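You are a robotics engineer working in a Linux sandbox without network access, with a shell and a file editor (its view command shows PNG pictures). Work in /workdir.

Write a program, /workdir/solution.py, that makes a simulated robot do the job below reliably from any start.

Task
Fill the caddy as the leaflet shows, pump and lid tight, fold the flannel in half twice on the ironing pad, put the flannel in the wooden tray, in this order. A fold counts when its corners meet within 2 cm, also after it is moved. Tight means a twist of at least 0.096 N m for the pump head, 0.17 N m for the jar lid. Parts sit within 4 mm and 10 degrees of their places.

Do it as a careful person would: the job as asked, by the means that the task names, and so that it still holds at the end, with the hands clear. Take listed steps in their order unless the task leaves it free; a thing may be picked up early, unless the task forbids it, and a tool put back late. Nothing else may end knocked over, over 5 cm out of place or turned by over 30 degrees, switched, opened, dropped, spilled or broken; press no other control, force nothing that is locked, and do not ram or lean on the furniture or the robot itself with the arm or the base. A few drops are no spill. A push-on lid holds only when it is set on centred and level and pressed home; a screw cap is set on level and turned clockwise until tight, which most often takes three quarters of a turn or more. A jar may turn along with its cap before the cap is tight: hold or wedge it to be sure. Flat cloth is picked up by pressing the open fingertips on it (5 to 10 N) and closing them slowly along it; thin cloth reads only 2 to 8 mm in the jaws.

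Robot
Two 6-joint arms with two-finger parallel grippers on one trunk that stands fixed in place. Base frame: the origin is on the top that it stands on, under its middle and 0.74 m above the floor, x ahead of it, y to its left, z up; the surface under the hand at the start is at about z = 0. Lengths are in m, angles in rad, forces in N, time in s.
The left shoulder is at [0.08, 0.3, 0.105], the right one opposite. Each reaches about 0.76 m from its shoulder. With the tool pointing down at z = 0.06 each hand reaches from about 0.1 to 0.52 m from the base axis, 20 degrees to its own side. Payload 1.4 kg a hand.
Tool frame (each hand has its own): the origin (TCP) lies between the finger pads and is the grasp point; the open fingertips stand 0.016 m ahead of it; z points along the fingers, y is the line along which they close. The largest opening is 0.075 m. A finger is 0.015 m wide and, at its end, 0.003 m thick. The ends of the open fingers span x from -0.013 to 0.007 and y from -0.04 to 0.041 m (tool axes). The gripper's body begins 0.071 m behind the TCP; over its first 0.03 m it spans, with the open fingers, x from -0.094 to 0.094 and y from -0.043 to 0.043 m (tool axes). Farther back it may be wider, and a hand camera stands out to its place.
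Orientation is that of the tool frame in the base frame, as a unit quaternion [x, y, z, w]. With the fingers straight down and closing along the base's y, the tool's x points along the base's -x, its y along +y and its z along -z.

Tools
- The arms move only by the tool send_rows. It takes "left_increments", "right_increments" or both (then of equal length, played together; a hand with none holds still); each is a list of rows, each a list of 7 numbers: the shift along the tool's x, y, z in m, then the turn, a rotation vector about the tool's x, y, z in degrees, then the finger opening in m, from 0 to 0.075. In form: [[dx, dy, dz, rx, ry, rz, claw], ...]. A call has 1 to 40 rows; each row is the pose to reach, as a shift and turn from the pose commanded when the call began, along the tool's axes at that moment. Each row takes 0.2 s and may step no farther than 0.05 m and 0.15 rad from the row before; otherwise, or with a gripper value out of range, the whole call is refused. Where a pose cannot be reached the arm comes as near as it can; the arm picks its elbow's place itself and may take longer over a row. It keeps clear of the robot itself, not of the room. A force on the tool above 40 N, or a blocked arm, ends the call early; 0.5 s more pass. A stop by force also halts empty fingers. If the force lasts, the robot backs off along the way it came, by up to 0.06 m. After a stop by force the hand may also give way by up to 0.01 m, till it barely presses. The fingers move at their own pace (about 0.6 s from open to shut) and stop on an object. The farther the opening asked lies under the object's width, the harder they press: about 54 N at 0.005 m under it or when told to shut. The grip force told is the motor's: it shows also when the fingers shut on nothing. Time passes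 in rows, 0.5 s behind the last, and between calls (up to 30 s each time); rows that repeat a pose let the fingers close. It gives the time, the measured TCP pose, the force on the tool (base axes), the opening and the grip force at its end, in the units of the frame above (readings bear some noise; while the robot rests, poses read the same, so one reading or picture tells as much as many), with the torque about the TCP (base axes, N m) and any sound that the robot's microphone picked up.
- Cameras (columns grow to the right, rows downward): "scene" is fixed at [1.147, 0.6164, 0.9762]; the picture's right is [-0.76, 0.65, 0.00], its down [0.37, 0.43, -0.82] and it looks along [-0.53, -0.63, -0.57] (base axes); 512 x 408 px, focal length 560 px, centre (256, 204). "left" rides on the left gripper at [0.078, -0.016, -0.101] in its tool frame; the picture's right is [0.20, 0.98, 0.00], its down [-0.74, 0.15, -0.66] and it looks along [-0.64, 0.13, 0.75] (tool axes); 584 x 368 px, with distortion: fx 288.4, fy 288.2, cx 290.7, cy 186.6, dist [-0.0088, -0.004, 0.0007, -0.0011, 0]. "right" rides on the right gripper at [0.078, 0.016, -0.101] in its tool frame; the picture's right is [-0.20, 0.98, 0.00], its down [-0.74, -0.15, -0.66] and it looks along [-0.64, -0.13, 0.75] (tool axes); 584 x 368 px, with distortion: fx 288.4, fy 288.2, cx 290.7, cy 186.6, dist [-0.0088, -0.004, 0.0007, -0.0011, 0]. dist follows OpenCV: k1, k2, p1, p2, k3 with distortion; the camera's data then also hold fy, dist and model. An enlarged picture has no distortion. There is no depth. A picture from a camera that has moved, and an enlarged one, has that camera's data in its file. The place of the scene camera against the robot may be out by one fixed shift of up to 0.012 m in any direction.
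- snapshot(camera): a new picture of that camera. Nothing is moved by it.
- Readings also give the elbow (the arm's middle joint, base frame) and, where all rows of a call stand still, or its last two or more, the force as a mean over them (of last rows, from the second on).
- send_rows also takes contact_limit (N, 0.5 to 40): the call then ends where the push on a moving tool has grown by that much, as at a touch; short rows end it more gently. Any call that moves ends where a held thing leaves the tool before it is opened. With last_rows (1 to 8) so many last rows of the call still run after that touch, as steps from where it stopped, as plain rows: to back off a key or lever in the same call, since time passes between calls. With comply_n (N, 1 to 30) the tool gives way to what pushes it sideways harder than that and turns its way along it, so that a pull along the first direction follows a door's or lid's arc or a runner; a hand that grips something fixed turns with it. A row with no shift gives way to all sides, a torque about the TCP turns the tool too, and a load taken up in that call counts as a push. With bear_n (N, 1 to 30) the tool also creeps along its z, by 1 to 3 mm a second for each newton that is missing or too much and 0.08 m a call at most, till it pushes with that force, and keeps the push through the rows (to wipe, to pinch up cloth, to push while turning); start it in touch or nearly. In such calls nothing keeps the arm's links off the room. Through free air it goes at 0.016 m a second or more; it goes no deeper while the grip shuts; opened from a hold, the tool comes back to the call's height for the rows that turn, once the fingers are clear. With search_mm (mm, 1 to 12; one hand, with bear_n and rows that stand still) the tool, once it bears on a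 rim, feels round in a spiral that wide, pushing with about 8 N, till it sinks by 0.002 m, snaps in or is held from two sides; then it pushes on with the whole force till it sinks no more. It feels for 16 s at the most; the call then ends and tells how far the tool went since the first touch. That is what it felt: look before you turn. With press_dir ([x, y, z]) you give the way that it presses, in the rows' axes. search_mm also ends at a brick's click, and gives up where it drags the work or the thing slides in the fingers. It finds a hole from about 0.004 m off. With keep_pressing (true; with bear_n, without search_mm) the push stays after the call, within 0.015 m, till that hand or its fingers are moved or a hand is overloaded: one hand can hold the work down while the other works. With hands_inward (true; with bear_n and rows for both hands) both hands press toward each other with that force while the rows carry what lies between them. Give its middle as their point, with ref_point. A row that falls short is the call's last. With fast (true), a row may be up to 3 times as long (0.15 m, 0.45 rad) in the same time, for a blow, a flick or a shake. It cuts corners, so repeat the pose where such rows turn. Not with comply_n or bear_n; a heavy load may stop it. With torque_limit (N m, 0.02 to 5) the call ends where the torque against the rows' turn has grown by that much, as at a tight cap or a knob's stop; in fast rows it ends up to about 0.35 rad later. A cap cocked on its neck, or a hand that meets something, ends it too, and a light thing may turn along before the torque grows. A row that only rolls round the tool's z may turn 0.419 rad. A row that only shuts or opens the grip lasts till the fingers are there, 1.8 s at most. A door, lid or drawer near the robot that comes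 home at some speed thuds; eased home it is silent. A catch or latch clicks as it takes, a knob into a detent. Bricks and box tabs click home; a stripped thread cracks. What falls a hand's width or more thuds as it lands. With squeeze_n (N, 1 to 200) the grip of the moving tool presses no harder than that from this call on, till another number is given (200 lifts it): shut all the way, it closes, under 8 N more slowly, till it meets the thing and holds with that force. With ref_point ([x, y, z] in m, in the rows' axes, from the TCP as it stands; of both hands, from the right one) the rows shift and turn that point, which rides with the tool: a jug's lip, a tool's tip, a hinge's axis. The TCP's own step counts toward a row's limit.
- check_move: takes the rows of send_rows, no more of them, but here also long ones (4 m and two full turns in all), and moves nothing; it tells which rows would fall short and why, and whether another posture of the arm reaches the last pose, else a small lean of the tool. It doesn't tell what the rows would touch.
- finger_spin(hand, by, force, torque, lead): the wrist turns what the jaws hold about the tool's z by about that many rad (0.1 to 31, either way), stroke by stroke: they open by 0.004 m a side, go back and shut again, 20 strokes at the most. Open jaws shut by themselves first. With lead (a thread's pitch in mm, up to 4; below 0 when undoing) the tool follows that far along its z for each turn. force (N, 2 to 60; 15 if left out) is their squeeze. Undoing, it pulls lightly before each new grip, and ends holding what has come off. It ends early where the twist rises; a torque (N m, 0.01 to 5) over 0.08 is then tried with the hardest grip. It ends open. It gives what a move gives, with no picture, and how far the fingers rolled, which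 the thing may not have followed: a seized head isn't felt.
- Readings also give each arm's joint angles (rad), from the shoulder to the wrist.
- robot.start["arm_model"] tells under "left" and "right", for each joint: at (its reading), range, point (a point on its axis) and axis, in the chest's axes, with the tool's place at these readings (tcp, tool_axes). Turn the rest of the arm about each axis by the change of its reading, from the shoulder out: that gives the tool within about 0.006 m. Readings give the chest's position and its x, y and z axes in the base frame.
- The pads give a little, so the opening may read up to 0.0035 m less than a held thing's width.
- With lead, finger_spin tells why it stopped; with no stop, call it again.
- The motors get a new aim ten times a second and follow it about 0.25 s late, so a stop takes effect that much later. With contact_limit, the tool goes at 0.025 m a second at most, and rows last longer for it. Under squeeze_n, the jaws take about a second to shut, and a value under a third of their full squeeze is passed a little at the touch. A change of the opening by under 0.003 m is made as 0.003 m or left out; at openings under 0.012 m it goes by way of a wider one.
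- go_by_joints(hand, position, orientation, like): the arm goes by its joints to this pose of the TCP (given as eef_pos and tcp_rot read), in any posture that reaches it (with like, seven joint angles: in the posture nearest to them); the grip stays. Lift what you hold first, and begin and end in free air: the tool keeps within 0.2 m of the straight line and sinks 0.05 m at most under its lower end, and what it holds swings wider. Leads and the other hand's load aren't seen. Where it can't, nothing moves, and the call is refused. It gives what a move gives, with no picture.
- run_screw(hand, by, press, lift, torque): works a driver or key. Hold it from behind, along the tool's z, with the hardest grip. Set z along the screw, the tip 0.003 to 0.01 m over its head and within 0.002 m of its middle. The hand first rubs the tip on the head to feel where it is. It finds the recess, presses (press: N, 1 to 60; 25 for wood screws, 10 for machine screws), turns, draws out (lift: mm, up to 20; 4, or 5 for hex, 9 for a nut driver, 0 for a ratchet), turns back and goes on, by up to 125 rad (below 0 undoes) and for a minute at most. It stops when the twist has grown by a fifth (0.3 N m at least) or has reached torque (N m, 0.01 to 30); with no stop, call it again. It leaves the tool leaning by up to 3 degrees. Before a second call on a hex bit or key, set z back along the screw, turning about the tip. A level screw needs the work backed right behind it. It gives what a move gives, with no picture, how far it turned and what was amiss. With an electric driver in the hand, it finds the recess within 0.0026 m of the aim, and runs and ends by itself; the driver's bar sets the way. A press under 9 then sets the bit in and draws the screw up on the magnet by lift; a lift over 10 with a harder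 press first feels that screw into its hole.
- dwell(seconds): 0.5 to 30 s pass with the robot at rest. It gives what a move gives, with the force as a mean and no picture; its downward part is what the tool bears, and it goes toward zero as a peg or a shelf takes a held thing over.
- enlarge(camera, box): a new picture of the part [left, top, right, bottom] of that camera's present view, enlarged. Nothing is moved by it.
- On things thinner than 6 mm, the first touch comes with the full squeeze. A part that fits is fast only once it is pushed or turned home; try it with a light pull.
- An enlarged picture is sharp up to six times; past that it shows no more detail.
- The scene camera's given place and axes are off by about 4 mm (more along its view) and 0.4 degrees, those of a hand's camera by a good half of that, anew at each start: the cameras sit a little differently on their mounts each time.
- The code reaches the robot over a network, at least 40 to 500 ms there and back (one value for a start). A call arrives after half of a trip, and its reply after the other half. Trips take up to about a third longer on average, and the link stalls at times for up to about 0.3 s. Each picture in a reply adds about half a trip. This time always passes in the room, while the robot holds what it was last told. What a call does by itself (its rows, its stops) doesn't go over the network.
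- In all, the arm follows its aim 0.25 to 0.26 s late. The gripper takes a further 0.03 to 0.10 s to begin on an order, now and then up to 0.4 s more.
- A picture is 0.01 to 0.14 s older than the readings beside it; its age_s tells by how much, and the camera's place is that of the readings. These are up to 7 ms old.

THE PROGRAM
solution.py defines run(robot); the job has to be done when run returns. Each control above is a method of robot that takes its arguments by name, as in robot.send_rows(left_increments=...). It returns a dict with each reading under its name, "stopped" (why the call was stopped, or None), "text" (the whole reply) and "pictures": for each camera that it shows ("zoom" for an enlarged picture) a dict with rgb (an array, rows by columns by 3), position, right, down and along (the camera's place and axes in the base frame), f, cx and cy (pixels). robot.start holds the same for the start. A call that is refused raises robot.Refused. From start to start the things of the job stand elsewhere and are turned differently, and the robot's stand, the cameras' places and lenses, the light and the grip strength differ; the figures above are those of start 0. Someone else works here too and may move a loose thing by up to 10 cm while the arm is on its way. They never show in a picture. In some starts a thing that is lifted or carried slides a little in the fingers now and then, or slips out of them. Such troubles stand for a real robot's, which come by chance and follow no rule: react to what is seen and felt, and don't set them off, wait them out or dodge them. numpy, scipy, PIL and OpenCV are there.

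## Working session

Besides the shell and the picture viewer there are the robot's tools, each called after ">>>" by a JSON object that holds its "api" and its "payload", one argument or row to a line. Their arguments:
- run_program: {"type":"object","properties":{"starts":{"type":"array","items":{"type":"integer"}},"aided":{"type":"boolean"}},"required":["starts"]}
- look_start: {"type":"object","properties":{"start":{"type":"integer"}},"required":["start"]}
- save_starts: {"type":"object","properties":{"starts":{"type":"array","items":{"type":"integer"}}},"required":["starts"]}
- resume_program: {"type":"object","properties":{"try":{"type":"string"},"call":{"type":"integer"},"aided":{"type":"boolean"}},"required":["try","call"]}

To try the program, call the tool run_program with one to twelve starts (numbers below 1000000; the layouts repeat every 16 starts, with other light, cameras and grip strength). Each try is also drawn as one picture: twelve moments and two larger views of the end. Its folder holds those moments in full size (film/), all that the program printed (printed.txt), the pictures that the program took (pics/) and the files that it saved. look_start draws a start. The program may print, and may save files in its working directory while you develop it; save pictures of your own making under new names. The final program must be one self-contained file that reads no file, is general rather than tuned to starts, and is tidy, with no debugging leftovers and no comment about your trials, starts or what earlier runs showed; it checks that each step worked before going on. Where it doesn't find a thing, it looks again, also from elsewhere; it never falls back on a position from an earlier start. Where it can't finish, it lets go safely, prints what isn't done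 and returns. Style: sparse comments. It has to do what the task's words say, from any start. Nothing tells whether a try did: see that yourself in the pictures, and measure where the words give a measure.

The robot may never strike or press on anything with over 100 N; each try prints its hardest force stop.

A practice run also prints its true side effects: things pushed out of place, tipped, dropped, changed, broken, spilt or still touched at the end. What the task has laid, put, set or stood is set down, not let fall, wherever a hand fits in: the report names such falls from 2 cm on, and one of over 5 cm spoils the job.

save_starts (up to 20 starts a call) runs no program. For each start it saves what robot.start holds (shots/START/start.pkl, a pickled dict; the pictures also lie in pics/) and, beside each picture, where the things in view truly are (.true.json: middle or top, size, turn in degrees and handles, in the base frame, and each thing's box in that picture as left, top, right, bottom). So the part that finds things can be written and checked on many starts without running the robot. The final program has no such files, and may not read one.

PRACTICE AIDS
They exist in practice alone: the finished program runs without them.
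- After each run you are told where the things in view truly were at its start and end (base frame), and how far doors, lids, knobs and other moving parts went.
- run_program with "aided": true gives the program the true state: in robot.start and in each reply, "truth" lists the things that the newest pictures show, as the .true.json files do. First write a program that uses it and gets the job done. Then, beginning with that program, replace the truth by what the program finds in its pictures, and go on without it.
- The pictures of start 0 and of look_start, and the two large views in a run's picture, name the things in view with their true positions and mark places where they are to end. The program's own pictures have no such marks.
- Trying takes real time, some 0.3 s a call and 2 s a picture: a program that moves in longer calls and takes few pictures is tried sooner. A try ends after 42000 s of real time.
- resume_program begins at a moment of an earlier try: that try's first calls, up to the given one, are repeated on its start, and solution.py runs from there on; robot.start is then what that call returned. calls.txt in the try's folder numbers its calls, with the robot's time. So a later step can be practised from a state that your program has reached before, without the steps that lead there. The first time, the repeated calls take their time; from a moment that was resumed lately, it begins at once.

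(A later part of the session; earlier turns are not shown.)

```bash
cd /workdir; cat src/p7_job.py
```

```text
# ---------------------------------------------------------------- the caddy

PITCHES = np.arange(0, 61, 7.5) * DEG
APPROACH = 45 * MM
GOOD_GAP = 8 * MM
Grip = namedtuple('Grip', 'merit tool way pitch side width')
# A cap sinks on its thread over that angle; the push keeps its vessel from turning along before the twist is reached.
Cap = namedtuple('Cap', 'angle sink push twist')
CAPS = {'pump': Cap(720 * DEG, 7 * MM, 22, 0.096), 'lid': Cap(540 * DEG, 5.5 * MM, 36, 0.17)}


def grip_on(height, yaw, pitch):
    """The tool, in a part's frame, with the fingertips at a height over its foot."""
    return shift(np.multiply.outer(height + 5 * np.cos(pitch) + 6 * np.sin(pitch), MM * Z)) @ aimed(yaw, pitch) @ shift(-TIP)


def lift_of(name):
    return (57 if name == 'pump' else 15) * MM


class Caddy:
    """Takes the parts to their places with one hand."""

    def __init__(self, world, eyes, arm):
        self.world, self.eyes, self.arm = world, eyes, arm

    def views(self, focus=None):
        close = self.eyes.bench() if focus is None else self.eyes.around(focus, 0.06)
        return [self.eyes.hand(self.arm), close]

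    def look(self, focus=None, pushed=None):
        return self.eyes.look(self.views(focus), pushed)

    def vantages(self):
        middle = place_of(self.world['caddy']) * [1, 1, 0]
        for x, y, z, yaw in ((0.08, 0.33, 0.18, -55), (0.06, 0.1, 0.19, -30), (0.15, 0.18, 0.19, -70), (0.05, 0, 0.18, -15)):
            poses = shift(middle + (x, y, z)) @ aimed(yaw * DEG, PITCHES)
            able = self.arm.clearance(poses, OPEN) > MARGIN
            if able.any():
                yield poses[able.argmax()]

    def survey(self):
        world, eyes, arm = self.world, self.eyes, self.arm
        eyes.find_caddy()
        for each in world.arms.values():
            eyes.find_fingers(each, View(each.reply['pictures'][each.name], each.lens))
        views = [eyes.bench(), View(arm.reply['pictures'][arm.name], arm.lens)]
        world.fit(views, world.align(views[1]))
        eyes.find_furniture(eyes.whole)
        eyes.find_parts(views[:1])
        world.fit(views + [eyes.whole])
        self.find_missing()

    def find_missing(self):
        world, eyes, arm = self.world, self.eyes, self.arm
        for pose in self.vantages():
            arm.go(pose)
            views = [eyes.bench(), eyes.hand(arm)]
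            eyes.look(views)
            eyes.forget_doubtful(views)
            whole = eyes.scene()
            eyes.find_furniture(whole, views[1])
            eyes.find_parts(views)
            eyes.find_parts(views[:1])
            eyes.look(views + [whole])
            if all(name in world.things for name in SHAPES):
                return
        raise Trouble('not found: ' + ', '.join(name for name in SHAPES if name not in world.things))

    def best_grip(self, name, poses, pitch, side, spare, lift):
        """Over a part's poses and the turns that make no difference, the grip that has most room."""
        part, period = PARTS[name], SHAPES[name].period % (2 * np.pi)
        yaws = np.arange(0, 2 * np.pi - 0.01, period or 7.5 * DEG) + (1 - side) * np.pi / 2
        tools = (poses.reshape(-1, 1, 4, 4) @ grip_on(part.grip, yaws, pitch)).reshape(-1, 4, 4)
        if name == 'pump' and self.world.parent[name] == 'block':
            tools = tools[nozzle_gap(inv(poses) @ tools) > 3 * MM]
        return self.best_of(name, tools, pitch, side, min(part.widths[side] * MM + 2 * spare, OPEN), lift)

    def best_of(self, name, tools, pitch, side, width, lift):
        allow = {name: 1, PARTS[name].base: 4 * MM}
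        room = self.arm.joints(raised(tools[:, None], np.array([0, lift])))[1].min(1)
        able = np.flatnonzero(room > 0.05)
        if not len(able):
            return Grip(-1, None, None, pitch, side, width)
        near = self.arm.clearance(raised(tools[able], 4 * MM), width, allow)
        order = np.argsort(-np.minimum(near, GOOD_GAP) - 0.1 * near - 6 * MM * np.minimum(room[able], 0.4))[:6]
        near, tools, room = near[order], tools[able[order]], room[able[order]]
        ways = unit(Z - np.array([0, 0.7, 9])[:, None] * tools[:, None, :3, 2])
        steps = shift(ways[:, :, None] * APPROACH * np.array([[0.4], [0.7], [1]])) @ tools[:, None, None]
        gaps = np.minimum(self.arm.clearance(steps, width, allow).min(-1), near[:, None])
        room = np.minimum(room, 0.4)[:, None] + 4 * np.minimum(self.arm.joints(steps)[1].min(-1) - 0.08, 0)
        merit = np.minimum(gaps, GOOD_GAP) + 0.1 * gaps + (6 * room - 3 * pitch - [0, 0.2, 0.4]) * MM
        i, j = np.unravel_index(merit.argmax(), merit.shape)
        return Grip(merit[i, j], tools[i], ways[i, j], pitch, side, width)

    def taking(self, name, poses, pitch, side):
        return self.best_grip(name, poses, pitch, side, 6 * MM, lift_of(name))

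    def leaving(self, name, poses, pitch, side):
        return self.best_grip(name, poses, pitch, side, 3.5 * MM, (PARTS[name].depth + 22) * MM)

    def seat(self, name):
        T = self.world[PARTS[name].base] @ seat_of(name)
        return upright(T)

    def plan(self, name):
        """The grip to take a part with, and the spot to set it down on first if no grip gets it home."""
        kinds = [(pitch, side) for side in range(len(PARTS[name].widths)) for pitch in PITCHES]
        takes = [self.taking(name, upright(self.world[name]), *kind) for kind in kinds]
        leaves = [self.leaving(name, self.seat(name), *kind) for kind in kinds]
        take, leave = max(zip(takes, leaves), key=lambda pair: sum(np.sort([grip.merit for grip in pair]) * (1, 0.2)))
        direct = min(take.merit, leave.merit)
        if direct < 4 * MM:
            for skew in (0, 10 * DEG, 18 * DEG):
                if skew and SHAPES[name].period == np.pi:
                    turned = upright(self.world[name]) @ turn(Z, np.array([-skew, skew]))
                    takes += [self.best_grip(name, turned, *kind, 9 * MM, 15 * MM) for kind in kinds]
                first = max(takes, key=lambda grip: grip.merit)
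                if first.merit > 6 * MM:
                    break
            merit, spot = self.spot(name, first, [grip for grip in leaves if grip.merit > max(direct + MM, 0)])
            if min(merit, first.merit) > max(direct + MM, 0):
                return first, spot
        if direct < 0:
            raise Trouble('there is no room to handle the ' + name)
        return take, None

    def spot(self, name, first, seconds):
        """A free spot among the parts where one grip can be changed for another."""
        spots = shift(RANDOM.uniform((0.08, -0.17, 0), (0.26, 0.17, 0), (2500, 3))) @ upright(self.world['caddy'])
        spots = spots @ turn(Z, RANDOM.uniform(0, np.pi, len(spots)))
        footprint = SHAPES[name].skin[::4] * [1, 1, 0] + 15 * MM * Z
        spots = spots[self.world.distance(carry(spots, footprint), {name: 1}).min(1) > 9 * MM]
        best = -1, None
        for second in seconds:
            yaws = np.pi * np.arange(2) + (1 - second.side) * np.pi / 2
            tools = raised(spots[:, None] @ grip_on(PARTS[name].grip, yaws, second.pitch), APPROACH)
            for T in spots[self.arm.joints(tools)[1].max(1) > 0.05][:30]:
                merit = second.merit + 3 * MM
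                for grip in (second, first):
                    merit = min(merit, self.taking(name, T, grip.pitch, grip.side).merit) if merit > best[0] else merit
                best = (merit, T) if merit > best[0] else best
        return best

    def grasp(self, name, grip):
        """Closes the fingers on the part, unless it turns out to stand elsewhere."""
        world, arm, part = self.world, self.arm, PARTS[name]
        hold = inv(upright(world[name])) @ grip.tool

        def tools(*away):
            return shift(np.outer(away, grip.way) * MM) @ upright(world[name]) @ hold

        def high():
            return (arm.tip - tips(tools(0)[0])) @ grip.way

        arm.claw = grip.width
        arm.go(shift(APPROACH * grip.way) @ grip.tool)
        if self.look():
            return False
        stroke = arm.stroke(tools(13)[0], grip.way)
        if not self.look(world[name]):
            for away in (1, 0, 0, 0):
                stroke(tools(away)[0])
                if abs(high()) < 2 * MM:
                    break
            if abs(high()) < 3 * MM:
                arm.jaws(0, part.squeeze)
        if not part.widths[grip.side] * MM - 5 * MM < arm.width < grip.width - 7 * MM:
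            arm.jaws(grip.width)
            self.withdraw(name)
            self.look()
            return False
        held = inv(arm.pose) @ world[name]
        skew = wrap(np.arctan2(held[1, 1], held[1, 0]), np.pi / 2) * (SHAPES[name].period == np.pi)
        held = held @ turn(Z, 0.7 * skew)
        held[1, 3] -= carry(held, part.grip * MM * Z[None])[0, 1]
        world.set(name, held, spread(1, (1, 1, 1 + abs(skew) / DEG / 2)), arm.name)
        arm.held = name
        return True

    def holding(self, T):
        """The tool poses that put the held part at T."""
        return T @ inv(self.world.value[self.arm.held])

    def bring(self, part, target):
        """Carries the held part to its target and lowers it until it rests there."""
        arm = self.arm

        def over(height):
            return self.holding(raised(target(), height * MM))

        for _ in range(3):
            arm.go(over(part.depth + 19))
            if not self.look():
                break
        if part.depth > part.rim:
            stroke = arm.stroke(over(part.depth + 9))
            self.look(target())
            stroke(over(part.depth + 6))
            arm.drive(arm.joints(paced(straight(arm.pose, over(part.rim + 14)), 8 * MM))[0] + arm.lag, True)
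        for _ in range(4):
            stroke = arm.stroke(over(part.rim + 9))
            self.look(target())
            stroke(over(part.rim + 4))
            if self.lower(part, target):
                return
            arm.glide(raised(arm.pose, 8 * MM), 4 * MM, 0)
        raise Trouble('the %s does not go into its place' % arm.held)

    def lower(self, part, target):
        """Presses the held part down; where it stays on the rim, rolls it round there until it drops in."""
        world, arm = self.world, self.arm

        def height():
            return (inv(target()) @ world[arm.held])[2, 3] / MM

        def press(T, forces, lag=0):
            path = raised(T, np.linspace(0, min(target()[2, 3] - T[2, 3], 0), len(forces)))
            arm.bear(self.holding(path), place_of(target()), down(forces), lag)

        press(raised(target(), (part.rim + 2) * MM), (0, 0.5, 1, 2, 3, 3), arm.lag)
        for lean in (7, 9, 5, None):
            if not part.rim or height() < part.rim - min(0.55 * part.rim, 3.5):
                press(upright(world[arm.held]), (3, 4, 4, 4, 2, 0))
                self.look(target(), 'caddy')
                if height() < 2.8 and tilt_of(world[arm.held]) < 5 * DEG:
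                    return True
            if not (part.rim and lean):
                return False
            self.stir(part, target, lean * DEG)
            self.look(target(), 'caddy')

    def tipped(self, part, target, ways, leans):
        """The tool poses that tip the held part toward these ways on the rim, as far as there is room."""
        arm, T = self.arm, raised(target(), part.rim * MM)
        shares = np.linspace(0, 1, 5)[:, None, None]

        def poses(turns):
            return self.holding(shift(place_of(T)) @ small(np.concatenate([0 * turns, turns], -1)) @ turn(Z, yaw_of(T)))

        turns = np.cross(Z, ways) * leans[:, None]
        gaps = arm.clearance(raised(poses(shares * turns), 4 * MM), arm.width, {part.base: 1})
        share = (np.cumprod(gaps > min(gaps[0, 0] - MM, 2 * MM), 0).sum(0) - 1) / 4
        share = (share + 0.25 * abs(np.subtract.outer(np.arange(len(share)), np.arange(len(share))))).min(1)
        return poses(share[:, None] * turns)

    def stir(self, part, target, lean):
        """Rolls the held part round on the rim and pushes it toward its low side, which catches in the opening."""
        ways = turn(Z, RANDOM.uniform(0, 7) + 0.4 * np.arange(34))[:, :3, 0]
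        size = np.interp(np.arange(34), (-1, 3, 20, 31), (0, 1, 1, 0))
        forces = 2.2 * np.sqrt(size)[:, None] * ways + down([4.5] * 32 + [3, 1])
        self.arm.bear(raised(self.tipped(part, target, ways, lean * size), -2 * MM), place_of(target()) + part.rim * MM * Z, forces)

    def release(self, grip, T, base):
        """Lets go of the part, which now stands at T, and draws the hand back."""
        name, self.arm.held = self.arm.held, None
        self.arm.jaws(grip.width)
        self.world.put(name, T, spread((1, 1, 0.5), (0.5, 0.5, 2)) if base else spread((2, 2, 0.03), (0.02, 0.02, 3)), base)
        self.withdraw(name)

    def withdraw(self, name):
        T = self.arm.pose
        way = self.best_of(name, T[None], 0, 0, self.arm.width, 0).way
        move({self.arm: [shift(APPROACH * (-T[:3, 2] if way is None else way)) @ T]}, 10 * MM)

    def twist(self, angle, push):
        """Turns the held cap clockwise while bearing down on it; tells the twist that it took, or None if stopped."""
        world, arm = self.world, self.arm
        cap = world[arm.held]
        axis = shift(place_of(self.seat(arm.held)) * [1, 1, 0] + cap[2, 3] * Z) @ turn(Z, yaw_of(cap))
        ramp = np.linspace(0, 1, 4 + int(push / 4))[1:]
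        path = paced(self.holding(axis @ turn(Z, np.linspace(0, -angle, 200))), angle=0.085)
        start = self.holding(cap @ small(np.outer(ramp, between(cap, axis))))
        point = place_of(axis) + (PARTS[arm.held].grip + 8) * MM * Z
        if not arm.bear(np.vstack([start, path]), point, down(push * np.r_[ramp, np.ones(len(path))])):
            return None
        twist = arm.reply[arm.name + '_torque'][2]
        arm.bear(path[[-1] * len(ramp)], point, down(push * (1 - ramp)))
        return twist

    def screw(self, name, angle, grip):
        """Turns the held cap stroke by stroke till it is tight; the pump then turns its bottle till the nozzle points ahead."""
        world, cap = self.world, CAPS[name]
        turned, best, push, tight = 0, 0, cap.push, False

        def askew():
            return (yaw_of(inv(world['caddy']) @ world[name]) + 6 * DEG) % (2 * np.pi) - 6 * DEG if name == 'pump' else 0

        for _ in range(30):
            if self.arm.held:
                angle = min(angle, askew()) if tight else angle
                firm = not tight and turned + angle > 0.9 * cap.angle and angle > 50 * DEG
                twist = self.twist(angle, push if firm else 8)
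                world.loosen('caddy', spread((1, 1, 0), (0, 0, 0.4)))
                if twist is None:
                    push *= 0.9
                else:
                    turned += angle
                    if firm and turned > cap.angle:
                        best = max(best, twist)
                        tight = turned > 1.1 * cap.angle + 60 * DEG and best > cap.twist + 0.04
                T = raised(self.seat(name), -cap.sink * min(turned / cap.angle, 1))
                self.release(grip, shift(place_of(T)) @ turn(Z, yaw_of(world[name])), PARTS[name].base)
                if name == 'pump' and turned > cap.angle:
                    move({self.arm: [raised(self.arm.pose, 30 * MM)]})
                    self.eyes.find_nozzle(self.views(T))
                if tight and askew() < 6 * DEG:
                    return
            angle, grip = self.sweep(name, PITCHES[1:7])
            if angle < 20 * DEG:
                angle, grip = self.sweep(name, PITCHES[1:], give=2.5 * MM)
            with suppress(Trouble):
                if grip and self.grasp(name, grip):
                    continue
            self.look(world[name])
        raise Trouble('the %s does not get tight' % name)

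    def sweep(self, name, pitches, gripped=False, give=0):
        """The grip on a seated cap from which the hand can turn it farthest, and how far."""
        T, yaws = shift(place_of(self.seat(name))), np.arange(-180, 180, 5) * DEG
        width, best = (70 if name == 'pump' else 62) * MM, (0, None)
        for pitch in pitches:
            tools = T @ grip_on(PARTS[name].grip, yaws, pitch)
            gap = self.arm.clearance(tools, width, {name: 1, PARTS[name].base: 4 * MM})
            clear = (gap > 5 * MM - give) & (self.arm.joints(raised(tools, 4 * MM))[1] > 0.06)
            free = nozzle_gap(inv(self.world[name]) @ tools) > 3 * MM - give if name == 'pump' and not gripped else clear
            lift = (PARTS[name].depth + 22) * MM if gripped else 0
            for i in sorted(np.flatnonzero(clear & free), key=lambda i: -np.argmin(clear[i::-1])):
                angle = 5 * DEG * (np.argmin(clear[i::-1]) - 1)
                grip = self.best_of(name, tools[i:i + 1], pitch, 0, width, lift) if angle > best[0] else None
                if grip and grip.merit > 4 * MM - give:
                    best = angle, grip
        return best

    def facing(self, name, place, grip):
        """The target for the held part, turned about its axis to suit the grip."""
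        spin = yaw_of(inv(place()) @ grip.tool @ self.world.value[name])
        spin -= wrap(spin, np.pi) * (SHAPES[name].period == np.pi)
        return lambda: place() @ turn(Z, spin)

    def set_down(self, name, take, spot):
        """Puts the held part on a free spot of the table, or the pump back into its block."""
        leave = self.leaving(name, spot, take.pitch, take.side)
        leave = take if leave.tool is None else leave
        target = self.facing(name, lambda: spot, leave)
        self.bring(PARTS[name]._replace(depth=50 * (name == 'pump'), rim=0), target)
        self.release(leave, target(), 'block' if name == 'pump' else None)

    def put_in(self, name, take):
        """Puts the held part in its place; tells whether it is seen to sit there."""
        part = PARTS[name]
        angle, leave = self.sweep(name, [take.pitch], True) if name in CAPS else (0, None)
        leave = leave or self.leaving(name, self.seat(name), take.pitch, take.side)
        target = self.facing(name, lambda: self.seat(name), leave)
        try:
            self.bring(part, target)
        except Trouble:
            if name == 'pump' and norm(place_of(inv(target()) @ self.world[name])) < 40 * MM:
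                self.release(leave, self.world[name], part.base)
            raise
        if name in CAPS:
            self.screw(name, angle, leave)
        else:
            self.release(leave, target(), part.base)
        self.look(target())
        off = inv(target()) @ self.world[name]
        if name not in CAPS and (norm(place_of(off)) > 3.3 * MM or tilt_of(off) > 7 * DEG):
            return False
        level = shift(place_of(off) * [1, 1, name in CAPS]) @ turn(Z, yaw_of(off))
        self.world.put(name, target() @ level, spread((0.7, 0.7, 0.15), (0.2, 0.2, 2)), part.base)
        return True

    def find_lost(self, name):
        """Looks for a part that has left the hand, in its place if it was near that, else on the table."""
        world, arm = self.world, self.arm
        arm.held, seat = None, self.seat(name)
        near = norm(place_of(world[name]) - place_of(seat)) < 30 * MM
        world.put(name, shift(place_of(seat)) @ turn(Z, yaw_of(world[name])), spread(2, 3), PARTS[name].base)
        arm.jaws(min(PARTS[name].widths[0] * MM + 8 * MM, OPEN))
        move({arm: [raised(arm.pose, 0.05)]})
        arm.jaws(OPEN)
        views = self.views(seat)
        self.eyes.look(views)
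        if not near or self.eyes.agreement(views, [name])[0] < 0.55:
            world.forget(name)
            self.find_missing()

    def install(self, name):
        """Takes a part to its place, by way of a free spot where the grip has to be changed."""
        world, arm, reason = self.world, self.arm, 'the %s does not stay in its place' % name
        origin = upright(world[name])
        for _ in range(8):
            try:
                take, spot = self.plan(name)
                if not self.grasp(name, take):
                    continue
                if name == 'pump' or world[name][2, 3] < 3 * MM:
                    origin = shift(place_of(world[name]) * [1, 1, name == 'pump']) @ turn(Z, yaw_of(world[name]))
                arm.glide(raised(arm.pose, lift_of(name)), 15 * MM)
                if spot is not None:
                    self.set_down(name, take, spot)
                    self.look(spot)
                elif self.put_in(name, take):
                    return
            except Trouble as error:
                reason = str(error)
                if isinstance(error, Slip):
                    self.find_lost(name)
                elif name in CAPS and world.parent[name] == PARTS[name].base:
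                    break
                elif arm.held:
                    self.set_down(name, take, origin)
                self.look()
        raise Trouble(reason)


def nozzle_gap(tools):
    """How far fingers that hold the pump's collar, at these poses in its frame, keep off its nozzle."""
    P = carry(inv(tools), np.linspace(12, 28, 5)[:, None] * MM * X + 35.5 * MM * Z) / MM
    P[..., 1] = abs(P[..., 1]) - 15.3
    return np.min([convex(piece)(P) for piece in FINGER], axis=(0, 2)) * MM - 3 * MM
```

```bash
cd /workdir; cat src/p6_eyes.py; cat dev/mk.sh dev/shim.py dev/xg.py dev/xe.py
```

```text
# ---------------------------------------------------------------- looking

# In the leaflet's order; mm and N. A part sinks into its base by depth, the last stretch (rim) as a close fit.
# The fingertips hold it at grip over its foot. A cap's seat is where its thread begins.
Part = namedtuple('Part', 'base seat depth rim grip widths squeeze')
PARTS = {
    'bottle': Part('caddy', (0, WELLS[0], 6), 12, 12, 40, [50], 40),
    'pump': Part('bottle', (0, 0, 92), 53, 6, 4, [30.6], 200),
    'jar': Part('caddy', (0, WELLS[1], 6), 12, 12, 16, [50], 40),
    'lid': Part('jar', (0, 0, 37.5), 4.5, 4.5, 3.5, [52], 200),
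    'holder': Part('caddy', (0, WELLS[2], 6), 12, 12, 15.5, [50], 35),
    'dish': Part('caddy', (0, 101.7, 6), 7, 7, 9.5, [55], 35),
    'rest': Part('dish', (0, 0, 10.5), 5.5, 5.5, 7.5, [45], 35),
    'tealight': Part('holder', (0, 0, 26), 7, 7, 9, [38], 12),
    'soap': Part('rest', (0, 0, 16), 0, 0, 4, [42, 65], 15),
    'shade': Part('holder', (0, 0, 27), 14, 6, 26, [51], 25)}
LOOSE = ['bottle', 'lid', 'dish', 'rest', 'holder', 'tealight', 'jar', 'soap', 'block', 'shade']
SURE = 0.55


def seat_of(name):
    """The part's place in its base's frame."""
    return shift(np.array(PARTS[name].seat) * MM) @ turn(Z, 90 * DEG * (name == 'dish'))


class Eyes:
    """Takes pictures and keeps the map up to date with them."""

    def __init__(self, robot, world):
        self.robot, self.world, self.leaflet_seen = robot, world, False
        self.whole = View(robot.start['pictures']['scene'], 'scene')
        world.set('scene', self.whole.T, spread(8, 0.4))

    def zoom(self, points):
        self.whole.T = self.world['scene']
        uv = self.whole.project(np.array(points))
        half = max((np.ptp(uv, axis=0) / self.whole.size).max(), 1 / 6) * self.whole.size / 2
        half = np.minimum(half, self.whole.size / 2)
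        middle = np.clip((uv.min(0) + uv.max(0)) / 2, half, self.whole.size - half)
        reply = self.robot.enlarge(camera='scene', box=np.r_[middle - half, middle + half].tolist())
        return View(reply['pictures']['zoom'], 'scene')

    def around(self, T, reach, height=0.06):
        return self.zoom(place_of(T) + [[x, y, z] for x in (-reach, reach) for y in (-reach, reach) for z in (0, height)])

    def scene(self):
        return View(self.robot.snapshot(camera='scene')['pictures']['scene'], 'scene')

    def bench(self):
        """The caddy and the parts in front of it."""
        middle = place_of(self.world['caddy']) * [1, 1, 0]
        points = [place_of(self.world[name]) for name in LOOSE if name in self.world.things]
        if len(points) < len(LOOSE):
            points += [middle + (0.29, y, 0) for y in (-0.15, 0.15)]
        points += [middle + (0, y, 0) for y in (-0.1, 0.1)]
        return self.zoom([p + corner for p in points for corner in ((0.05, 0.05, 0), (0.05, -0.05, 0), (-0.05, 0.05, 0.06),
                                                                    (-0.05, -0.05, 0.06))])

    def hand(self, arm):
        picture = self.robot.snapshot(camera=arm.name)['pictures'][arm.name]
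        arm.read(lens_pose(picture) @ inv(arm.mount))
        return View(picture, arm.lens)

    @staticmethod
    def agreement(views, names):
        """The share of the visible edge points of these things that lie on edges, and how much of them is visible."""
        matches = [view.match[name] for view in views for name in names if name in view.match]
        count = sum(map(len, matches))
        return sum(m.sum() for m in matches) / max(count, 1), count / sum(len(SHAPES[name].points) for name in names)

    def fit(self, views):
        """Fits the map to the views; where a hand's camera isn't where it was expected, finds it first."""
        world, state = self.world, self.world.state()
        world.fit(views)
        for arm in world.arms.values():
            for view in views:
                fixed = [name for name in world.things if name not in (arm.held, 'leaflet')]
                if view.camera == arm.lens and self.agreement([view], fixed)[0] < 0.55:
                    first, merit = world.state(), self.agreement([view], fixed)[0]
                    world.restore(state)
                    world.loosen(arm.name + ' play', spread(2, 0.7))
                    world.fit(views, world.align(view))
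                    if self.agreement([view], fixed)[0] < merit + 0.05:
                        world.restore(state)
                        world.fit(views)

    def look(self, views, pushed=None):
        """Updates the map; returns the loose things that are no longer where they were."""
        world, moved = self.world, []
        if pushed:
            world.loosen(pushed, spread((2, 2, 0), (0, 0, 0.7)))
        for name in world.things:
            world.loosen(name, spread(0.7, 1) if world.parent[name] in world.arms else spread((0.1, 0.1, 0), (0, 0, 0.05)))
        before = world.state()
        self.fit(views)
        for name in world.things:
            was, parent, (share, seen) = world.value[name], world.parent[name], self.agreement(views, [name])
            if parent in world.arms and seen > 0.12 and share < 0.9:
                guesses = self.slides(name, views)
            elif name == pushed and share < 0.8:
                guesses = [world.search_table(name, views, world[name], 0.012, 0.05)[0]]
            elif not parent and name != 'leaflet' and self.missed(views, name):
                guesses = self.shifts(name, views)
            else:
                continue
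            for T in guesses:
                world.restore(before)
                world.set(name, T, spread(1.5, 2) if parent else spread((3, 3, 0.03), (0.02, 0.02, 4)), parent)
                trial = world.state()
                self.fit(views)
                now, shown = self.agreement(views, [name])
                if now * min(1.3 * shown / seen, 1) > max(share + 0.08, 0.5):
                    before, share = trial, now
            if guesses:
                world.restore(before)
                self.fit(views)
                if not parent and norm(between(was, world.value[name]) * np.repeat((1, 0.02), 3)) > 4 * MM:
                    moved.append(name)
        return moved

    def missed(self, views, name):
        """Whether the views ought to show the thing and don't."""
        limits = [(0.45, 0.15) if view.camera == 'scene' else (0.3, 0.35) for view in views]
        return self.agreement(views, [name])[0] < 0.45 and any(
            share < most and seen > least for (share, seen), (most, least) in zip((self.agreement([view], [name]) for view in views), limits))

    def shifts(self, name, views):
        """Where a thing that was moved on the table may be now."""
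        world, swing = self.world, 0.5 if name == 'flannel' else np.pi
        return [world.search_table(name, views, world[name], reach, swing)[0] for reach in (0.02, 0.12)]

    def slides(self, name, views):
        """Other poses in the hand that the views allow, in case the part has slid between the fingers."""
        world, shape = self.world, SHAPES[name]
        draws = RANDOM.normal(size=(3000, 3)) * (np.arange(3000) > 0)[:, None]
        twists = draws[:, [0, 0, 1, 0, 2, 0]] * (9 * MM, 0, 9 * MM, 0, 4 * DEG, 0)
        poses = shift(TIP) @ small(twists) @ shift(-TIP) @ world.value[name]
        index = slice(None, None, max(1, len(shape.points) // 100))
        merit = sum(view.edge_evidence(shape, inv(view.T) @ world[world.parent[name]] @ poses, 1, index) for view in views)
        merit -= 0.03 * (draws[:, :2] ** 2).sum(1)
        middles, least, found = carry(poses, shape.middle[None])[:, 0], merit[0] - 0.05, [0]
        while len(found) < 4:
            merit[norm(middles - middles[found[-1]], axis=1) < 3.5 * MM] = -np.inf
            if merit.max() < least:
                break
            found.append(merit.argmax())
        return list(poses[found[1:]])

    def find(self, name, views, about, reach, swing=np.pi, sure=SURE):
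        T, merit = self.world.search_table(name, views, about, reach, swing)
        if merit > sure:
            self.world.set(name, T, ON_TABLE)
        return merit > sure

    def find_nozzle(self, views):
        """The pump may have lagged behind the fingers; its chrome nozzle shows as streaks along its axis."""
        self.look(views)
        poses, merit = self.world['pump'] @ turn(Z, np.arange(-10, 34, 2) * DEG), 0
        axis = carry(poses, np.arange(11, 28)[:, None] * MM * X + 35.5 * MM * Z)
        for view in views:
            side = unit(np.cross(poses[:, :3, 0], axis[:, 8] - place_of(view.T)))
            uv = view.project(axis[:, :, None] + side[:, None, None] * np.arange(-9, 10)[:, None] * MM / 2)
            strip = cv2.remap(view.image, uv.reshape(len(poses), -1, 2).astype(np.float32), None, cv2.INTER_LINEAR)
            strip, shown = strip.reshape(*uv.shape[:-1], 3), view.shows(uv)[:, 1:-1, 1:-1, None]
            across, along = (shown * slope / (norm(slope, axis=-1, keepdims=True) + 0.1) for slope in (
                strip[:, 1:-1, 2:] - strip[:, 1:-1, :-2], (strip[:, 2:, 1:-1] - strip[:, :-2, 1:-1]) / 2))
            merit += (norm(across.mean(1), axis=-1) - 0.7 * norm(along, axis=-1).mean(1)).mean(1)
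        self.world.put('pump', poses[merit.argmax()], spread(0.5, (0.3, 0.3, 1)), 'bottle')

    def find_fingers(self, arm, view):
        """Learns from the open fingers how the hand's camera sits on its mount."""
        world = self.world
        fingers, sd = inv(world.value[arm.lens]) @ arm.fingers(np.eye(4), arm.width), np.diag(LENS_DOUBT) ** 0.5

        def rate(twists, blur):
            back = inv(small(twists))
            return sum(view.edge_evidence(FINGER_EDGES, back @ T, blur, slice(None)) for T in fingers) - 0.01 * ((twists / sd) ** 2).sum(1)

        def step(twists, scale):
            return twists + RANDOM.normal(size=twists.shape) * sd * scale / 3

        twist = anneal(rate, RANDOM.normal(size=(1500, 6)) * sd * [1.5, 1.5, 1.5, 0, 0, 0], step)[0]
        world.value[arm.lens] = world.value[arm.lens] @ small(twist)

    def find_caddy(self):
        world = self.world
        for reach in (0.25, 0.25, 0.4, 0.4, 0.6, 0.6):
            T = world.search_table('caddy', [self.whole], shift([0.25, -0.55, 0]), reach)[0]
            close = self.around(T, 0.16, 0.02)
            guesses = T @ turn(Z, np.pi * (np.arange(200) % 2)) @ small(RANDOM.normal(size=(200, 6)) * [3, 3, 0, 0, 0, 10] * MM)
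            T, merit = world.search('caddy', [close], guesses, (4 * MM, 4 * MM, 0, 0, 0, 0.02))
            if merit > 0.4:
                world.set('caddy', T, ON_TABLE)
                world.fit([self.whole, close])
                return
            self.whole = self.scene()
        raise Trouble('the caddy is not in sight')

    def find_furniture(self, *views):
        world, anywhere = self.world, shift([0.25, -0.1, 0])
        if 'flannel' not in world.things:
            self.find('flannel', views[:1], anywhere, 0.5, 0.5)
        if 'pad' not in world.things and 'flannel' in world.things:
            self.find('pad', views[:1], world['flannel'], 0.04, 0.2, 0.3)
        if 'tray' not in world.things:
            self.find('tray', views[:1], anywhere, 0.5)
        if not self.leaflet_seen:
            behind = world['caddy'] @ shift(-0.17 * X)
            self.leaflet_seen = self.find('leaflet', views, behind @ shift(-0.03 * X), 0.16, 0.4, SURE * len(views) ** 0.5)
            if not self.leaflet_seen:
                world.set('leaflet', behind, ON_TABLE)

    def find_parts(self, views):
        world = self.world
        for name in LOOSE:
            if name not in world.things:
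                self.find(name, views, shift(0.1 * X) @ world['caddy'], 0.35, sure=SURE * len(views) ** 0.5)
        if 'block' in world.things and 'pump' not in world.things:
            ahead = wrap(yaw_of(world['block']), np.pi / 2) - yaw_of(world['block'])
            world.set('pump', shift(54 * MM * Z) @ turn(Z, ahead), spread(0.7, (0.3, 0.3, 3)), 'block')

    def forget_doubtful(self, views):
        for name in LOOSE:
            if name in self.world.things and any(share < 0.42 and seen > 0.2 for share, seen in (
                    self.agreement([view], [name]) for view in views)):
                self.world.forget(name)

#!/bin/bash
cd /workdir; cat src/p*.py "$@" > solution.py; python -c "import ast;ast.parse(open('solution.py').read())"

# ======== dev shim
import os, sys, time, pickle, traceback
LOG=open('log.txt','w');STATE=dict(calls=0,truth={},t=0,pic=0)
def log(*a):
    print('[%d %.0f]'%(STATE['calls'],STATE['t']),*a,file=LOG,flush=True)
class Spy:
    def __init__(s,robot): s.r=robot;s.start=robot.start;s.Refused=robot.Refused;s.note(robot.start)
    def note(s,r):
        if r.get('truth'):
            for t in r['truth']: STATE['truth'][t['name']]=t
        STATE['t']=r.get('time',STATE['t'])
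    def __getattr__(s,n):
        f=getattr(s.r,n)
        def g(**k):
            if STATE['t']>STATE.get('cap',2300): raise TimeoutError('cap')
            r=f(**k);STATE['calls']+=1;s.note(r)
            for c,p in (r.get('pictures') or {}).items(): p['file']=os.path.abspath('pics/%03d_%s.png'%(STATE['calls'],c));p['call']=STATE['calls']
            if n not in('snapshot','enlarge'):
                hs=[h for h in('left','right') if h+'_increments' in k] or [k.get('hand','right')]
                rows=k.get(hs[0]+'_increments',[])
                extra=[l for l in r['text'].split('\n') if not l.startswith(('left_','right_','time','chest','right joints allow','left joints allow'))]
                log('  ',n,len(rows),{a:(np.round(b,2).tolist() if isinstance(b,list) else b) for a,b in k.items() if 'incr' not in a},
                    *['%s p%s F%s M%s w%.1f g%.0f'%(h[0],(np.array(r[h+'_eef_pos'])*1000).round(1),np.array(r[h+'_wrist_force']),np.array(r[h+'_torque']),r[h+'_gripper_width']*1000,r[h+'_gripper_force']) for h in hs],r['stopped'] or '',' | '.join(extra)[:400])
            return r
        return g
def errors(w):
    out=[]
    for t in STATE['truth'].values():
        n=NAMES.get(t['name'],'pump' if t['name']=='pump head' else None)
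        if n in w.things and n not in('leaflet','pad','tray'):
            h={'pump':0}.get(n,t['size'][2]/2);c=carry(w[n],h*Z[None])[0];e=(c-t['centre'])*1000
            if n=='pump': e[2]=(w[n][2,3]+0.040-t['foot_top_z'][1])*1000;e[:2]=0
            if norm(e)>2.5: out.append('%s%s'%(n,e.round(0).astype(int)))
    return ' '.join(out)
_vinit=View.__init__
def vinit(s,p,c): _vinit(s,p,c);s.picture=p
View.__init__=vinit
def ckpt(eyes,tag=''):
    pickle.dump(dict(state_of(eyes),whole=eyes.whole.picture,S=STATE),open('ckpt%d.pkl'%STATE['calls'],'wb'));log('CKPT',STATE['calls'],tag)
def resume(robot,path):
    d=pickle.load(open(path,'rb'));STATE.update(d['S'])
    return rebuild(d,robot,d['whole'])
def tr(*names):
    return ' '.join('%s%s y%.0f t%.0f'%(n.split()[-1],(np.array(t['centre'])*1000).round().astype(int),t['yaw'],t['tilt']) for n,t in STATE['truth'].items() if any(k in n for k in names))
_look=Eyes.look
def look(self,views,pushed=None):
    pickle.dump(dict(state=state_of(self),truth=STATE['truth'],views=[(v.camera,{k:x for k,x in v.picture.items() if k!='rgb'}) for v in views]),open('look%03d.pkl'%(STATE['pic']+1),'wb'))
    t0=time.process_time();m=_look(self,views,pushed);w=self.world
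    held=[a.held for a in w.arms.values() if a.held]
    STATE['pic']+=1
    log('look#%d'%STATE['pic'],'cpu %.1f'%(time.process_time()-t0),'MOVED %s'%list(m) if m else '',' || '.join(' '.join('%s%.0f'%(n[:3],10*a.mean()) for n,a in v.match.items()) for v in views),'ERR',errors(w))
    cv2.imwrite('look%03d.jpg'%STATE['pic'],sheet([draw(w,v,1.3) for v in views[:2]],2),[cv2.IMWRITE_JPEG_QUALITY,85])
    return m
Eyes.look=look
def traced(cls,*names):
    for n in names:
        def mk(n,f):
            def g(self,*a,**k):
                t0=time.process_time();log('>',n,*[x for x in a if isinstance(x,(str,float,int))]);r=f(self,*a,**k)
                show=lambda x:('Grip(m%.1f pitch%.0f yaw%.0f side%d way%s)'%(x.merit*1000,x.pitch/DEG,np.degrees(np.arctan2(-x.tool[0,1],x.tool[1,1])),x.side,x.way.round(1)) if isinstance(x,Grip) else ' '.join(map(show,x)) if isinstance(x,tuple) else str(place_of(x)) if isinstance(x,np.ndarray) and x.shape==(4,4) else str(x))
                log('<',n,show(r),'cpu %.1f'%(time.process_time()-t0))
                if n in('survey','install','bring'): ckpt(self.eyes,n)
                return r
            return g
        if hasattr(cls,n): setattr(cls,n,mk(n,getattr(cls,n)))
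traced(Caddy,'survey','plan','grasp','sweep','bring','release','install')

_run=run
def run(robot):
    try: globals().get('experiment',_run)(Spy(robot))
    except Exception:
        log(traceback.format_exc());print(traceback.format_exc()[-90:])

def TT(): return {NAMES.get(n,'pump' if n=='pump head' else n):t for n,t in STATE['truth'].items()}
def dyaw(a,b): return TT()[a]['yaw']-TT()[b]['yaw'] if a in TT() else 0
def caddy_at(): return I(STATE['truth']['bamboo caddy']['centre'][:2])+'%.0f'%STATE['truth']['bamboo caddy']['yaw'] if STATE['truth'] else ''
_lower=Caddy.lower
def lower(self,part,target):
    name=self.arm.held;STATE['stirs']=0
    t=STATE['t'];ok=_lower(self,part,target);T=inv(target())@self.world[name]
    log('@ LOW',name[:4],'s%d'%STATE['stirs'],'ok' if ok else 'FAIL',I(T[:3,3]),'t%.0f'%(tilt_of(T)/DEG),caddy_at());return ok
Caddy.lower=lower
_stir=Caddy.stir
def stir(self,part,target,*a):
    STATE['stirs']=STATE.get('stirs',0)+1;_stir(self,part,target,*a);log('   stirred',(place_of(inv(target())@self.world[self.arm.held])*1000).round(1))
Caddy.stir=stir
_stroke=Arm.stroke
def stroke(self,g,way=Z):
    f=_stroke(self,g,way);log('   stroke0 miss',((self.tip-tips(g))*1000).round(1))
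    def again(g): f(g);log('   stroke miss',((self.tip-tips(g))*1000).round(1));STATE['goal']=g
    return again
Arm.stroke=stroke
_jaws=Arm.jaws
def jaws(self,claw,squeeze=None):
    a=self.tip;_jaws(self,claw,squeeze)
    if squeeze and 'goal' in STATE: log('@ GR',((a-tips(STATE['goal']))*1000).round(1),'%.1f'%((self.tip-tips(STATE['goal']))[2]*1000))
Arm.jaws=jaws
_twist=Caddy.twist
def twist(self,a,push):
    name=self.arm.held;d=dyaw(name,PARTS[name].base);r=_twist(self,a,push)
    log('@ TW',name,'%.0f N%.0f'%(a/DEG,push),r,'before %.0f'%(d%360),caddy_at());return r
Caddy.twist=twist
_ti=Trouble.__init__
def ti(s,m): log('@ !!',m);_ti(s,m)
Trouble.__init__=ti
def report():
    T=TT()
    if not T: return
    c=T['caddy'];C=shift(np.array(c['centre'])*[1,1,0])@turn(Z,np.radians(c['yaw']-90));out=[]
    for n,p in PARTS.items():
        root=n
        while PARTS[root].base!='caddy': root=PARTS[root].base
        if n in T: out.append('%s%s'%(n[:3],I(np.r_[(carry(inv(C),np.array([T[n]['centre']]))[0]-np.array(PARTS[root].seat)*MM)[:2],T[n]['foot_top_z'][1]])))
    log('@ END',*out,'nozzle %.0f'%(T['pump']['yaw']-c['yaw']),caddy_at())
def experiment(robot):
    world=Map();eyes=Eyes(robot,world);R,L=Arm(robot,'right',world),Arm(robot,'left',world);V=variant()
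    C=Caddy(world,eyes,R);C.survey();log('@ V',V)
    try:
        for n in PARTS: C.install(n)
    finally: C.look();report()
    log('@ DONE')
SHOTS=[]
def I(x): return str((np.array(x)*1000).round().astype(int).tolist()).replace(' ','')
def variant():
    C=np.array([[324,-249],[297,-300],[319,-263],[293,-262],[310,-254],[309,-246],[305,-259],[294,-261],[331,-259],[312,-304],[322,-287],[331,-239],[309,-305],[327,-246],[329,-242],[299,-311]])
    return int(norm(C-np.array(STATE['truth']['flannel']['centre'][:2])*1000,axis=1).argmin())
def keep(rgb,tag):
    im=cv2.resize(rgb[:,:,::-1],(358,286),interpolation=cv2.INTER_AREA);cv2.putText(im,tag,(3,14),0,0.5,(0,0,255),1);SHOTS.append(im)
    cv2.imwrite('shots.jpg',sheet(SHOTS,4))
def tcorners(): return np.array(STATE['truth']['flannel']['own_corners']) if 'flannel' in STATE['truth'] else np.zeros((4,3))
def cshot(F,tag,view=None):
    view=view or F.eyes.around(F.world['pad'],.17,.1);keep(view.rgb,tag);c=tcorners();B=np.array(F.axes);log('#',tag,I(c))
    pickle.dump(dict(state=state_of(F.eyes),picture=view.picture,corners=c,tag=tag),open('shot%03d.pkl'%STATE['calls'],'wb'))
    if tag=='first_fold': log('@ F1',I([B@(c[3]-c[0]),B@(c[2]-c[1])]))
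    if tag in('second_fold','to_tray'): log('@',tag[:3].upper(),I([B@(c[i]-c.mean(0))*[1,-1] for i in(2,1,0,3)]),'**%.0f**'%(1000*norm(c[:,None,:2]-c[:,:2],axis=-1).max()))
_outline=Flannel.outline
def outline(self,*names):
    _z=self.eyes.zoom;got=[];self.eyes.zoom=lambda p:got.append(_z(p)) or got[0]
    try: return _outline(self,*names)
    finally:
        del self.eyes.zoom
        if len(names)==1: cshot(self,STATE.pop('stage','held'),got[0]);ckpt(self.eyes)
Flannel.outline=outline
def staged(n):
    f=getattr(Flannel,n)
    def g(self,*a):
        log('>',n,*[I(x) for x in a[1:]]);f(self,*a);STATE['stage']=n
    setattr(Flannel,n,g)
for n in('first_fold','second_fold','to_tray'): staged(n)
_pinch=Flannel.pinch
def pinch(self,arm,T,*a):
    _pinch(self,arm,T,*a);log('@ nip',arm.name[0],I(np.array(self.axes)@(arm.tip-tips(T))),'w%.1f'%(arm.width*1000))
Flannel.pinch=pinch
_corner=Outline.corner
def corner(self,guess,inward,*a):
    r=_corner(self,guess,inward,*a);log('corner',I(r),'from guess',I(np.array(inward)@(r-guess)));return r
Outline.corner=corner
_letgo=Flannel.let_go
def let_go(self,arms,*a):
    if STATE.get('more'): cshot(self,'laid')
    _letgo(arms,*a)
Flannel.let_go=let_go
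```

```bash
cd /workdir; cat dev/sim2.py; echo ------; cat dev/sim.py; echo -----; cat dev/xf.py; cat dev/res.sh; dev/res.sh 030 'F1|SEC|TO_|nip|V' | cut -c1-330
```

```text
"kinematic dry run of the caddy"
exec(open('/workdir/dev/sim.py').read().split("class NoOutline")[0])
V=len(sys.argv)>2
class Dry2:
    def __init__(s,w): s.w=w;s.n=0;s.low=(1,1)
    def send_rows(s,**k):
        r=dict(stopped=None,text='',right_torque=[0,0,0],right_wrist_force=[0,0,0]);a=s.w.arms['right']
        rows=np.array(k['right_increments'],float);json.dumps(k);P=small(rows[:,:6]*([1]*3+[DEG]*3));D=between(np.vstack([np.eye(4)[None],P[:-1]]),P)
        assert len(rows)<=40 and norm(D[:,:3],axis=1).max()<.05 and norm(D[:,3:],axis=1).max()<.15,(len(rows),norm(D[:,:3],axis=1).max(),norm(D[:,3:],axis=1).max())
        Ts=s.cmd@P;T=s.cmd=Ts[-1];wd=rows[-1,6] or s.wd;s.n+=len(rows)*.2+.7
        tt=a.tool(a.solve(Ts));room=a.joints(tt)[1].min();gap=a.clearance(tt,wd,{s.where:1,PARTS[s.where].base:.004}).min()
        if V and (room<.04 or gap<.002): import traceback;k=a.joints(tt)[1].argmin();print('\n   ',[f.name for f in traceback.extract_stack()[1:-1] if f.name not in('<genexpr>','send','follow','sd','<lambda>')],'room %.2f gap %.0f'%(room,gap*1000),k,len(tt),(a.joints(tt)[0][k]/DEG).round(),(tips(tt[k])*1000).round(),'pitch %.0f'%(180-tilt_of(tt[k])/DEG),end='')
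        s.low=np.minimum(s.low,(room,gap))
        r.update({'right_gripper_width':wd,'right_tcp_rot':Rotation.from_matrix(T[:3,:3]).as_quat(),'right_eef_pos':T[:3,3]})
        return r
_twist=Caddy.twist
def twist(self,a,push):
    _twist(self,a,0);print('%.0f%s'%(a/DEG,'!'*(push>8)),end=',');return 1
Caddy.twist=twist
_bear=Arm.bear
Arm.bear=lambda s,path,point,f:_bear(s,path,point,0*f)
_feel=Caddy.feel
Caddy.feel=lambda s,*a:(_feel(s,*a),True)[1]
_sd=Caddy.set_down
def sd(self,n,*a): print(' (spot)',end='');_sd(self,n,*a)
Caddy.set_down=sd
_ti=Trouble.__init__
def ti(s,m): print(' <%s>'%m,end='');_ti(s,m)
Trouble.__init__=ti
_grasp=Caddy.grasp
def grasp(self,name,grip): rb.wd=PARTS[name].widths[grip.side]*MM-MM;return _grasp(self,name,grip)
Caddy.grasp=grasp
for st in eval(sys.argv[1]+','):
    w,E,R,L=truemap(st);rb=Dry2(w);rb.cmd=R.command;R.robot=rb;t0=time.time();C=Caddy(w,E,R);C.look=lambda *a:[];C.views=lambda *a:[];E.find_nozzle=lambda v:0
    print(st,end=' ')
    for n,p in PARTS.items():
        if n not in w.things: print(n,'missing',end=' ');w.set(n,seat_of(n),ON_TABLE,p.base);continue
        rb.where=n;rb.low=(1,1)
        try: C.install(n);print(' %s %.2f/%.0f'%(n,rb.low[0],rb.low[1]*1000),end='')
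        except Trouble as e: print(' TROUBLE',e,end='');break
    print('  sim %.0f s, cpu %.0f'%(rb.n,time.time()-t0),flush=True)
------
"kinematic dry run: perfect arms, no pictures"
exec(open('/workdir/dev/t6.py').read().split("if __name__")[0])
def why(a,tt,wd):
    g=a.clearance(tt,wd,dict(pad=1,flannel=1,tray=.004));T=tt[g.argmin()];q=a.joints(T)[0];fr=a.true_frames(q);o=[b for b in a.world.arms.values() if b is not a][0]
    parts={'hand':carry(T,a.body_skin)};parts.update({'link%d'%i:carry(fr[j],p) for i,(j,p) in enumerate(LINK_SKINS)})
    r=[(convex(pc)(P).min(),n,'piece%d'%k) for n,P in parts.items() for k,pc in enumerate(o.pieces())]+[(np.hypot(P[:,0],P[:,1]).min()-.025,n,'post') for n,P in parts.items()]
    b=min(r);return '%.0f %s %s'%(b[0]*1000,*b[1:]),(a.joints(tt)[0][a.joints(tt)[1].argmin()]/DEG).round()
class Dry:
    def __init__(s,w): s.w=w;s.n=0
    def send_rows(s,**k):
        r=dict(stopped=None,text='')
        for n,a in s.w.arms.items():
            T=a.command;wd=a.width
            if n+'_increments' in k:
                rows=np.array(k[n+'_increments'],float);json.dumps(k);P=small(rows[:,:6]*([1]*3+[DEG]*3));D=between(np.vstack([np.eye(4)[None],P[:-1]]),P)
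                assert len(rows)<=40 and norm(D[:,:3],axis=1).max()<.05 and norm(D[:,3:],axis=1).max()<.15,(norm(D[:,:3],axis=1).max(),norm(D[:,3:],axis=1).max())
                Ts=a.command@P;T=Ts[-1];wd=max(rows[-1,6],.008);s.n+=len(rows)*.2+.7
                q=a.solve(Ts);tt=a.tool(q);room=a.joints(tt)[1].min();gap=a.clearance(tt,wd,dict(pad=1,flannel=1,tray=.004)).min()
                if room<.05 or gap<.004: print('   ',n,s.where,'room %.2f gap %.0f'%(room,gap*1000),place_of(T),why(a,tt,wd))
            r.update({n+'_gripper_width':wd,n+'_tcp_rot':Rotation.from_matrix(T[:3,:3]).as_quat(),n+'_eef_pos':T[:3,3]})
        return r
class NoOutline:
    def corner(s,g,*a): return at_height(g,0)
for st in eval(sys.argv[1]+','):
    w,E,R,L=truemap(st);rb=Dry(w);R.robot=L.robot=rb;t0=time.time()
    f=[t for t in json.load(open(f'shots/{st}/pics/000_scene.true.json'))['things'] if t['name']=='flannel'][0];c=np.array(f['own_corners']);d=c[0]-c[3]+c[1]-c[2]
    w.set('flannel',shift(c.mean(0)*[1,1,0])@turn(Z,np.arctan2(d[1],d[0]))@shift(-CORNERS.mean(0)*MM),ON_TABLE)
    if 'tray' not in w.things: w.set('tray',shift([.3,.1,0]),ON_TABLE)
    for n,p in PARTS.items(): w.set(n,seat_of(n),ON_TABLE,p.base)
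    F=Flannel(w,E,R,L);F.look=lambda a:None;F.outline=lambda *a:NoOutline();m=place_of(w['flannel'])
    print(st)
    rb.where='clear';F.stand_clear();rb.where='f1';F.first_fold();rb.where='clear';F.stand_clear();u,v=F.axes;m=m+(np.clip(.225-m[0]+.138,.03,.07)-.07)*u
    rb.where='f2';F.second_fold(NoOutline(),m,np.array([.145,.29]));rb.where='clear';F.stand_clear()
    rb.where='tray';NoOutline.extent=lambda s,*a:[m+.045*v];F.to_tray(NoOutline());F.stand_clear();print('   sim %.0f s, cpu %.0f'%(rb.n,time.time()-t0),flush=True)
-----


def experiment(robot):
    global SKEW
    world=Map();eyes=Eyes(robot,world);R,L=Arm(robot,'right',world),Arm(robot,'left',world);V=variant();STATE['more']=1
    SKEW=(0,-5)[V%2];log('@ V',SKEW);STATE['stage']='flat'
    Caddy(world,eyes,R).survey();Flannel(world,eyes,R,L).finish();log('@ DONE')
#!/bin/bash
cd /workdir; date; for d in $(ls -d runs/$1_* | sort -t t -k3 -n); do echo "${d##*start} $(grep -E "@ ($2)|Trace|Error|Trouble" $d/log.txt | sed 's/^[^@]*@//' | tr '\n' ' ')"; done
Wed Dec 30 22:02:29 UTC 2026
49  V -5  nip l [-16,-27] w5.0  nip r [-21,1] w4.3  F1 [[-4,-5],[-7,13]]  nip r [2,28] w10.9  SEC [[8,-3],[9,2],[-7,-7],[-11,8]] **21**  nip l [2,-48] w12.4  TO_ [[14,-2],[9,-1],[-9,-8],[-15,11]] **31** 
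50  V 0  nip l [-15,-27] w4.6  nip r [-20,1] w4.5  F1 [[8,-11],[-6,7]]  nip r [1,30] w9.0  SEC [[4,-8],[8,-6],[-9,0],[-3,13]] **22**  nip l [0,-38] w9.1  TO_ [[16,2],[11,-8],[-14,-6],[-13,11]] **31** 
67  V -5  nip l [-16,-26] w5.2  nip r [-19,-1] w4.1  F1 [[0,-5],[-6,11]]  nip r [1,27] w12.9  SEC [[-5,3],[-2,9],[6,-15],[0,3]] **26**  nip l [-1,-37] w10.7  TO_ [[-6,8],[3,6],[8,-17],[-6,3]] **28** 
68  V 0  nip l [-16,-25] w5.0  nip r [-19,0] w4.1  F1 [[4,-13],[-8,-1]]  nip r [1,30] w11.4  SEC [[6,2],[10,-1],[-7,-7],[-9,7]] **21**  nip l [6,-46] w12.3  TO_ [[10,1],[11,-2],[-7,-8],[-14,9]] **26** 
70  V 0  nip l [-17,-26] w4.2  nip r [-18,-1] w4.2  F1 [[5,16],[12,37]]  nip r [1,33] w9.9  SEC [[9,-15],[-7,18],[-1,-17],[-1,14]] **37**  nip l [3,-42] w10.9  TO_ [[10,-7],[-10,12],[6,-21],[-6,17]] **39** 
73  V -5  nip l [-14,-31] w4.3  nip r [-20,1] w4.3  F1 [[9,-9],[2,5]]  nip r [2,28] w8.6  SEC [[7,-3],[5,-1],[-11,-1],[-1,5]] **18**  nip l [0,-38] w9.0  TO_ [[-8,152],[25,-42],[-11,-55],[-6,-54]] **207** 
75  V -5  nip l [-16,-25] w5.2  nip r [-19,2] w4.4  F1 [[12,-7],[6,7]]  nip r [1,31] w11.7  SEC [[2,0],[-7,6],[-2,-12],[8,6]] **21**  nip l [2,-39] w13.5  TO_ [[0,0],[-6,-2],[2,-10],[4,12]] **22** 
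76  V 0  nip l [-15,-30] w5.0  nip r [-21,0] w4.1  F1 [[3,-13],[-12,5]]  nip r [2,31] w8.5  SEC [[-6,2],[0,3],[4,-9],[3,4]] **15**  nip l [-4,-41] w15.7  TO_ [[-7,6],[0,-5],[5,-11],[2,9]] **21** 
77  V -5  nip l [-15,-27] w5.5  nip r [-21,-1] w4.3  F1 [[1,-7],[-4,6]]  nip r [2,38] w7.8  SEC [[4,-5],[6,-1],[-6,-1],[-5,7]] **15**  nip l [7,-46] w12.5  TO_ [[9,-4],[5,-5],[-5,-4],[-9,14]] **26** 
79  V -5  nip l [-12,-28] w5.3  nip r [-19,0] w4.2  F1 [[7,-7],[-8,10]]  nip r [2,26] w11.9  SEC [[-5,-1],[-1,2],[3,-7],[3,6]] **13**  nip l [5,-40] w13.3  TO_ [[4,6],[-2,-4],[-1,-6],[-1,4]] **13** 
```

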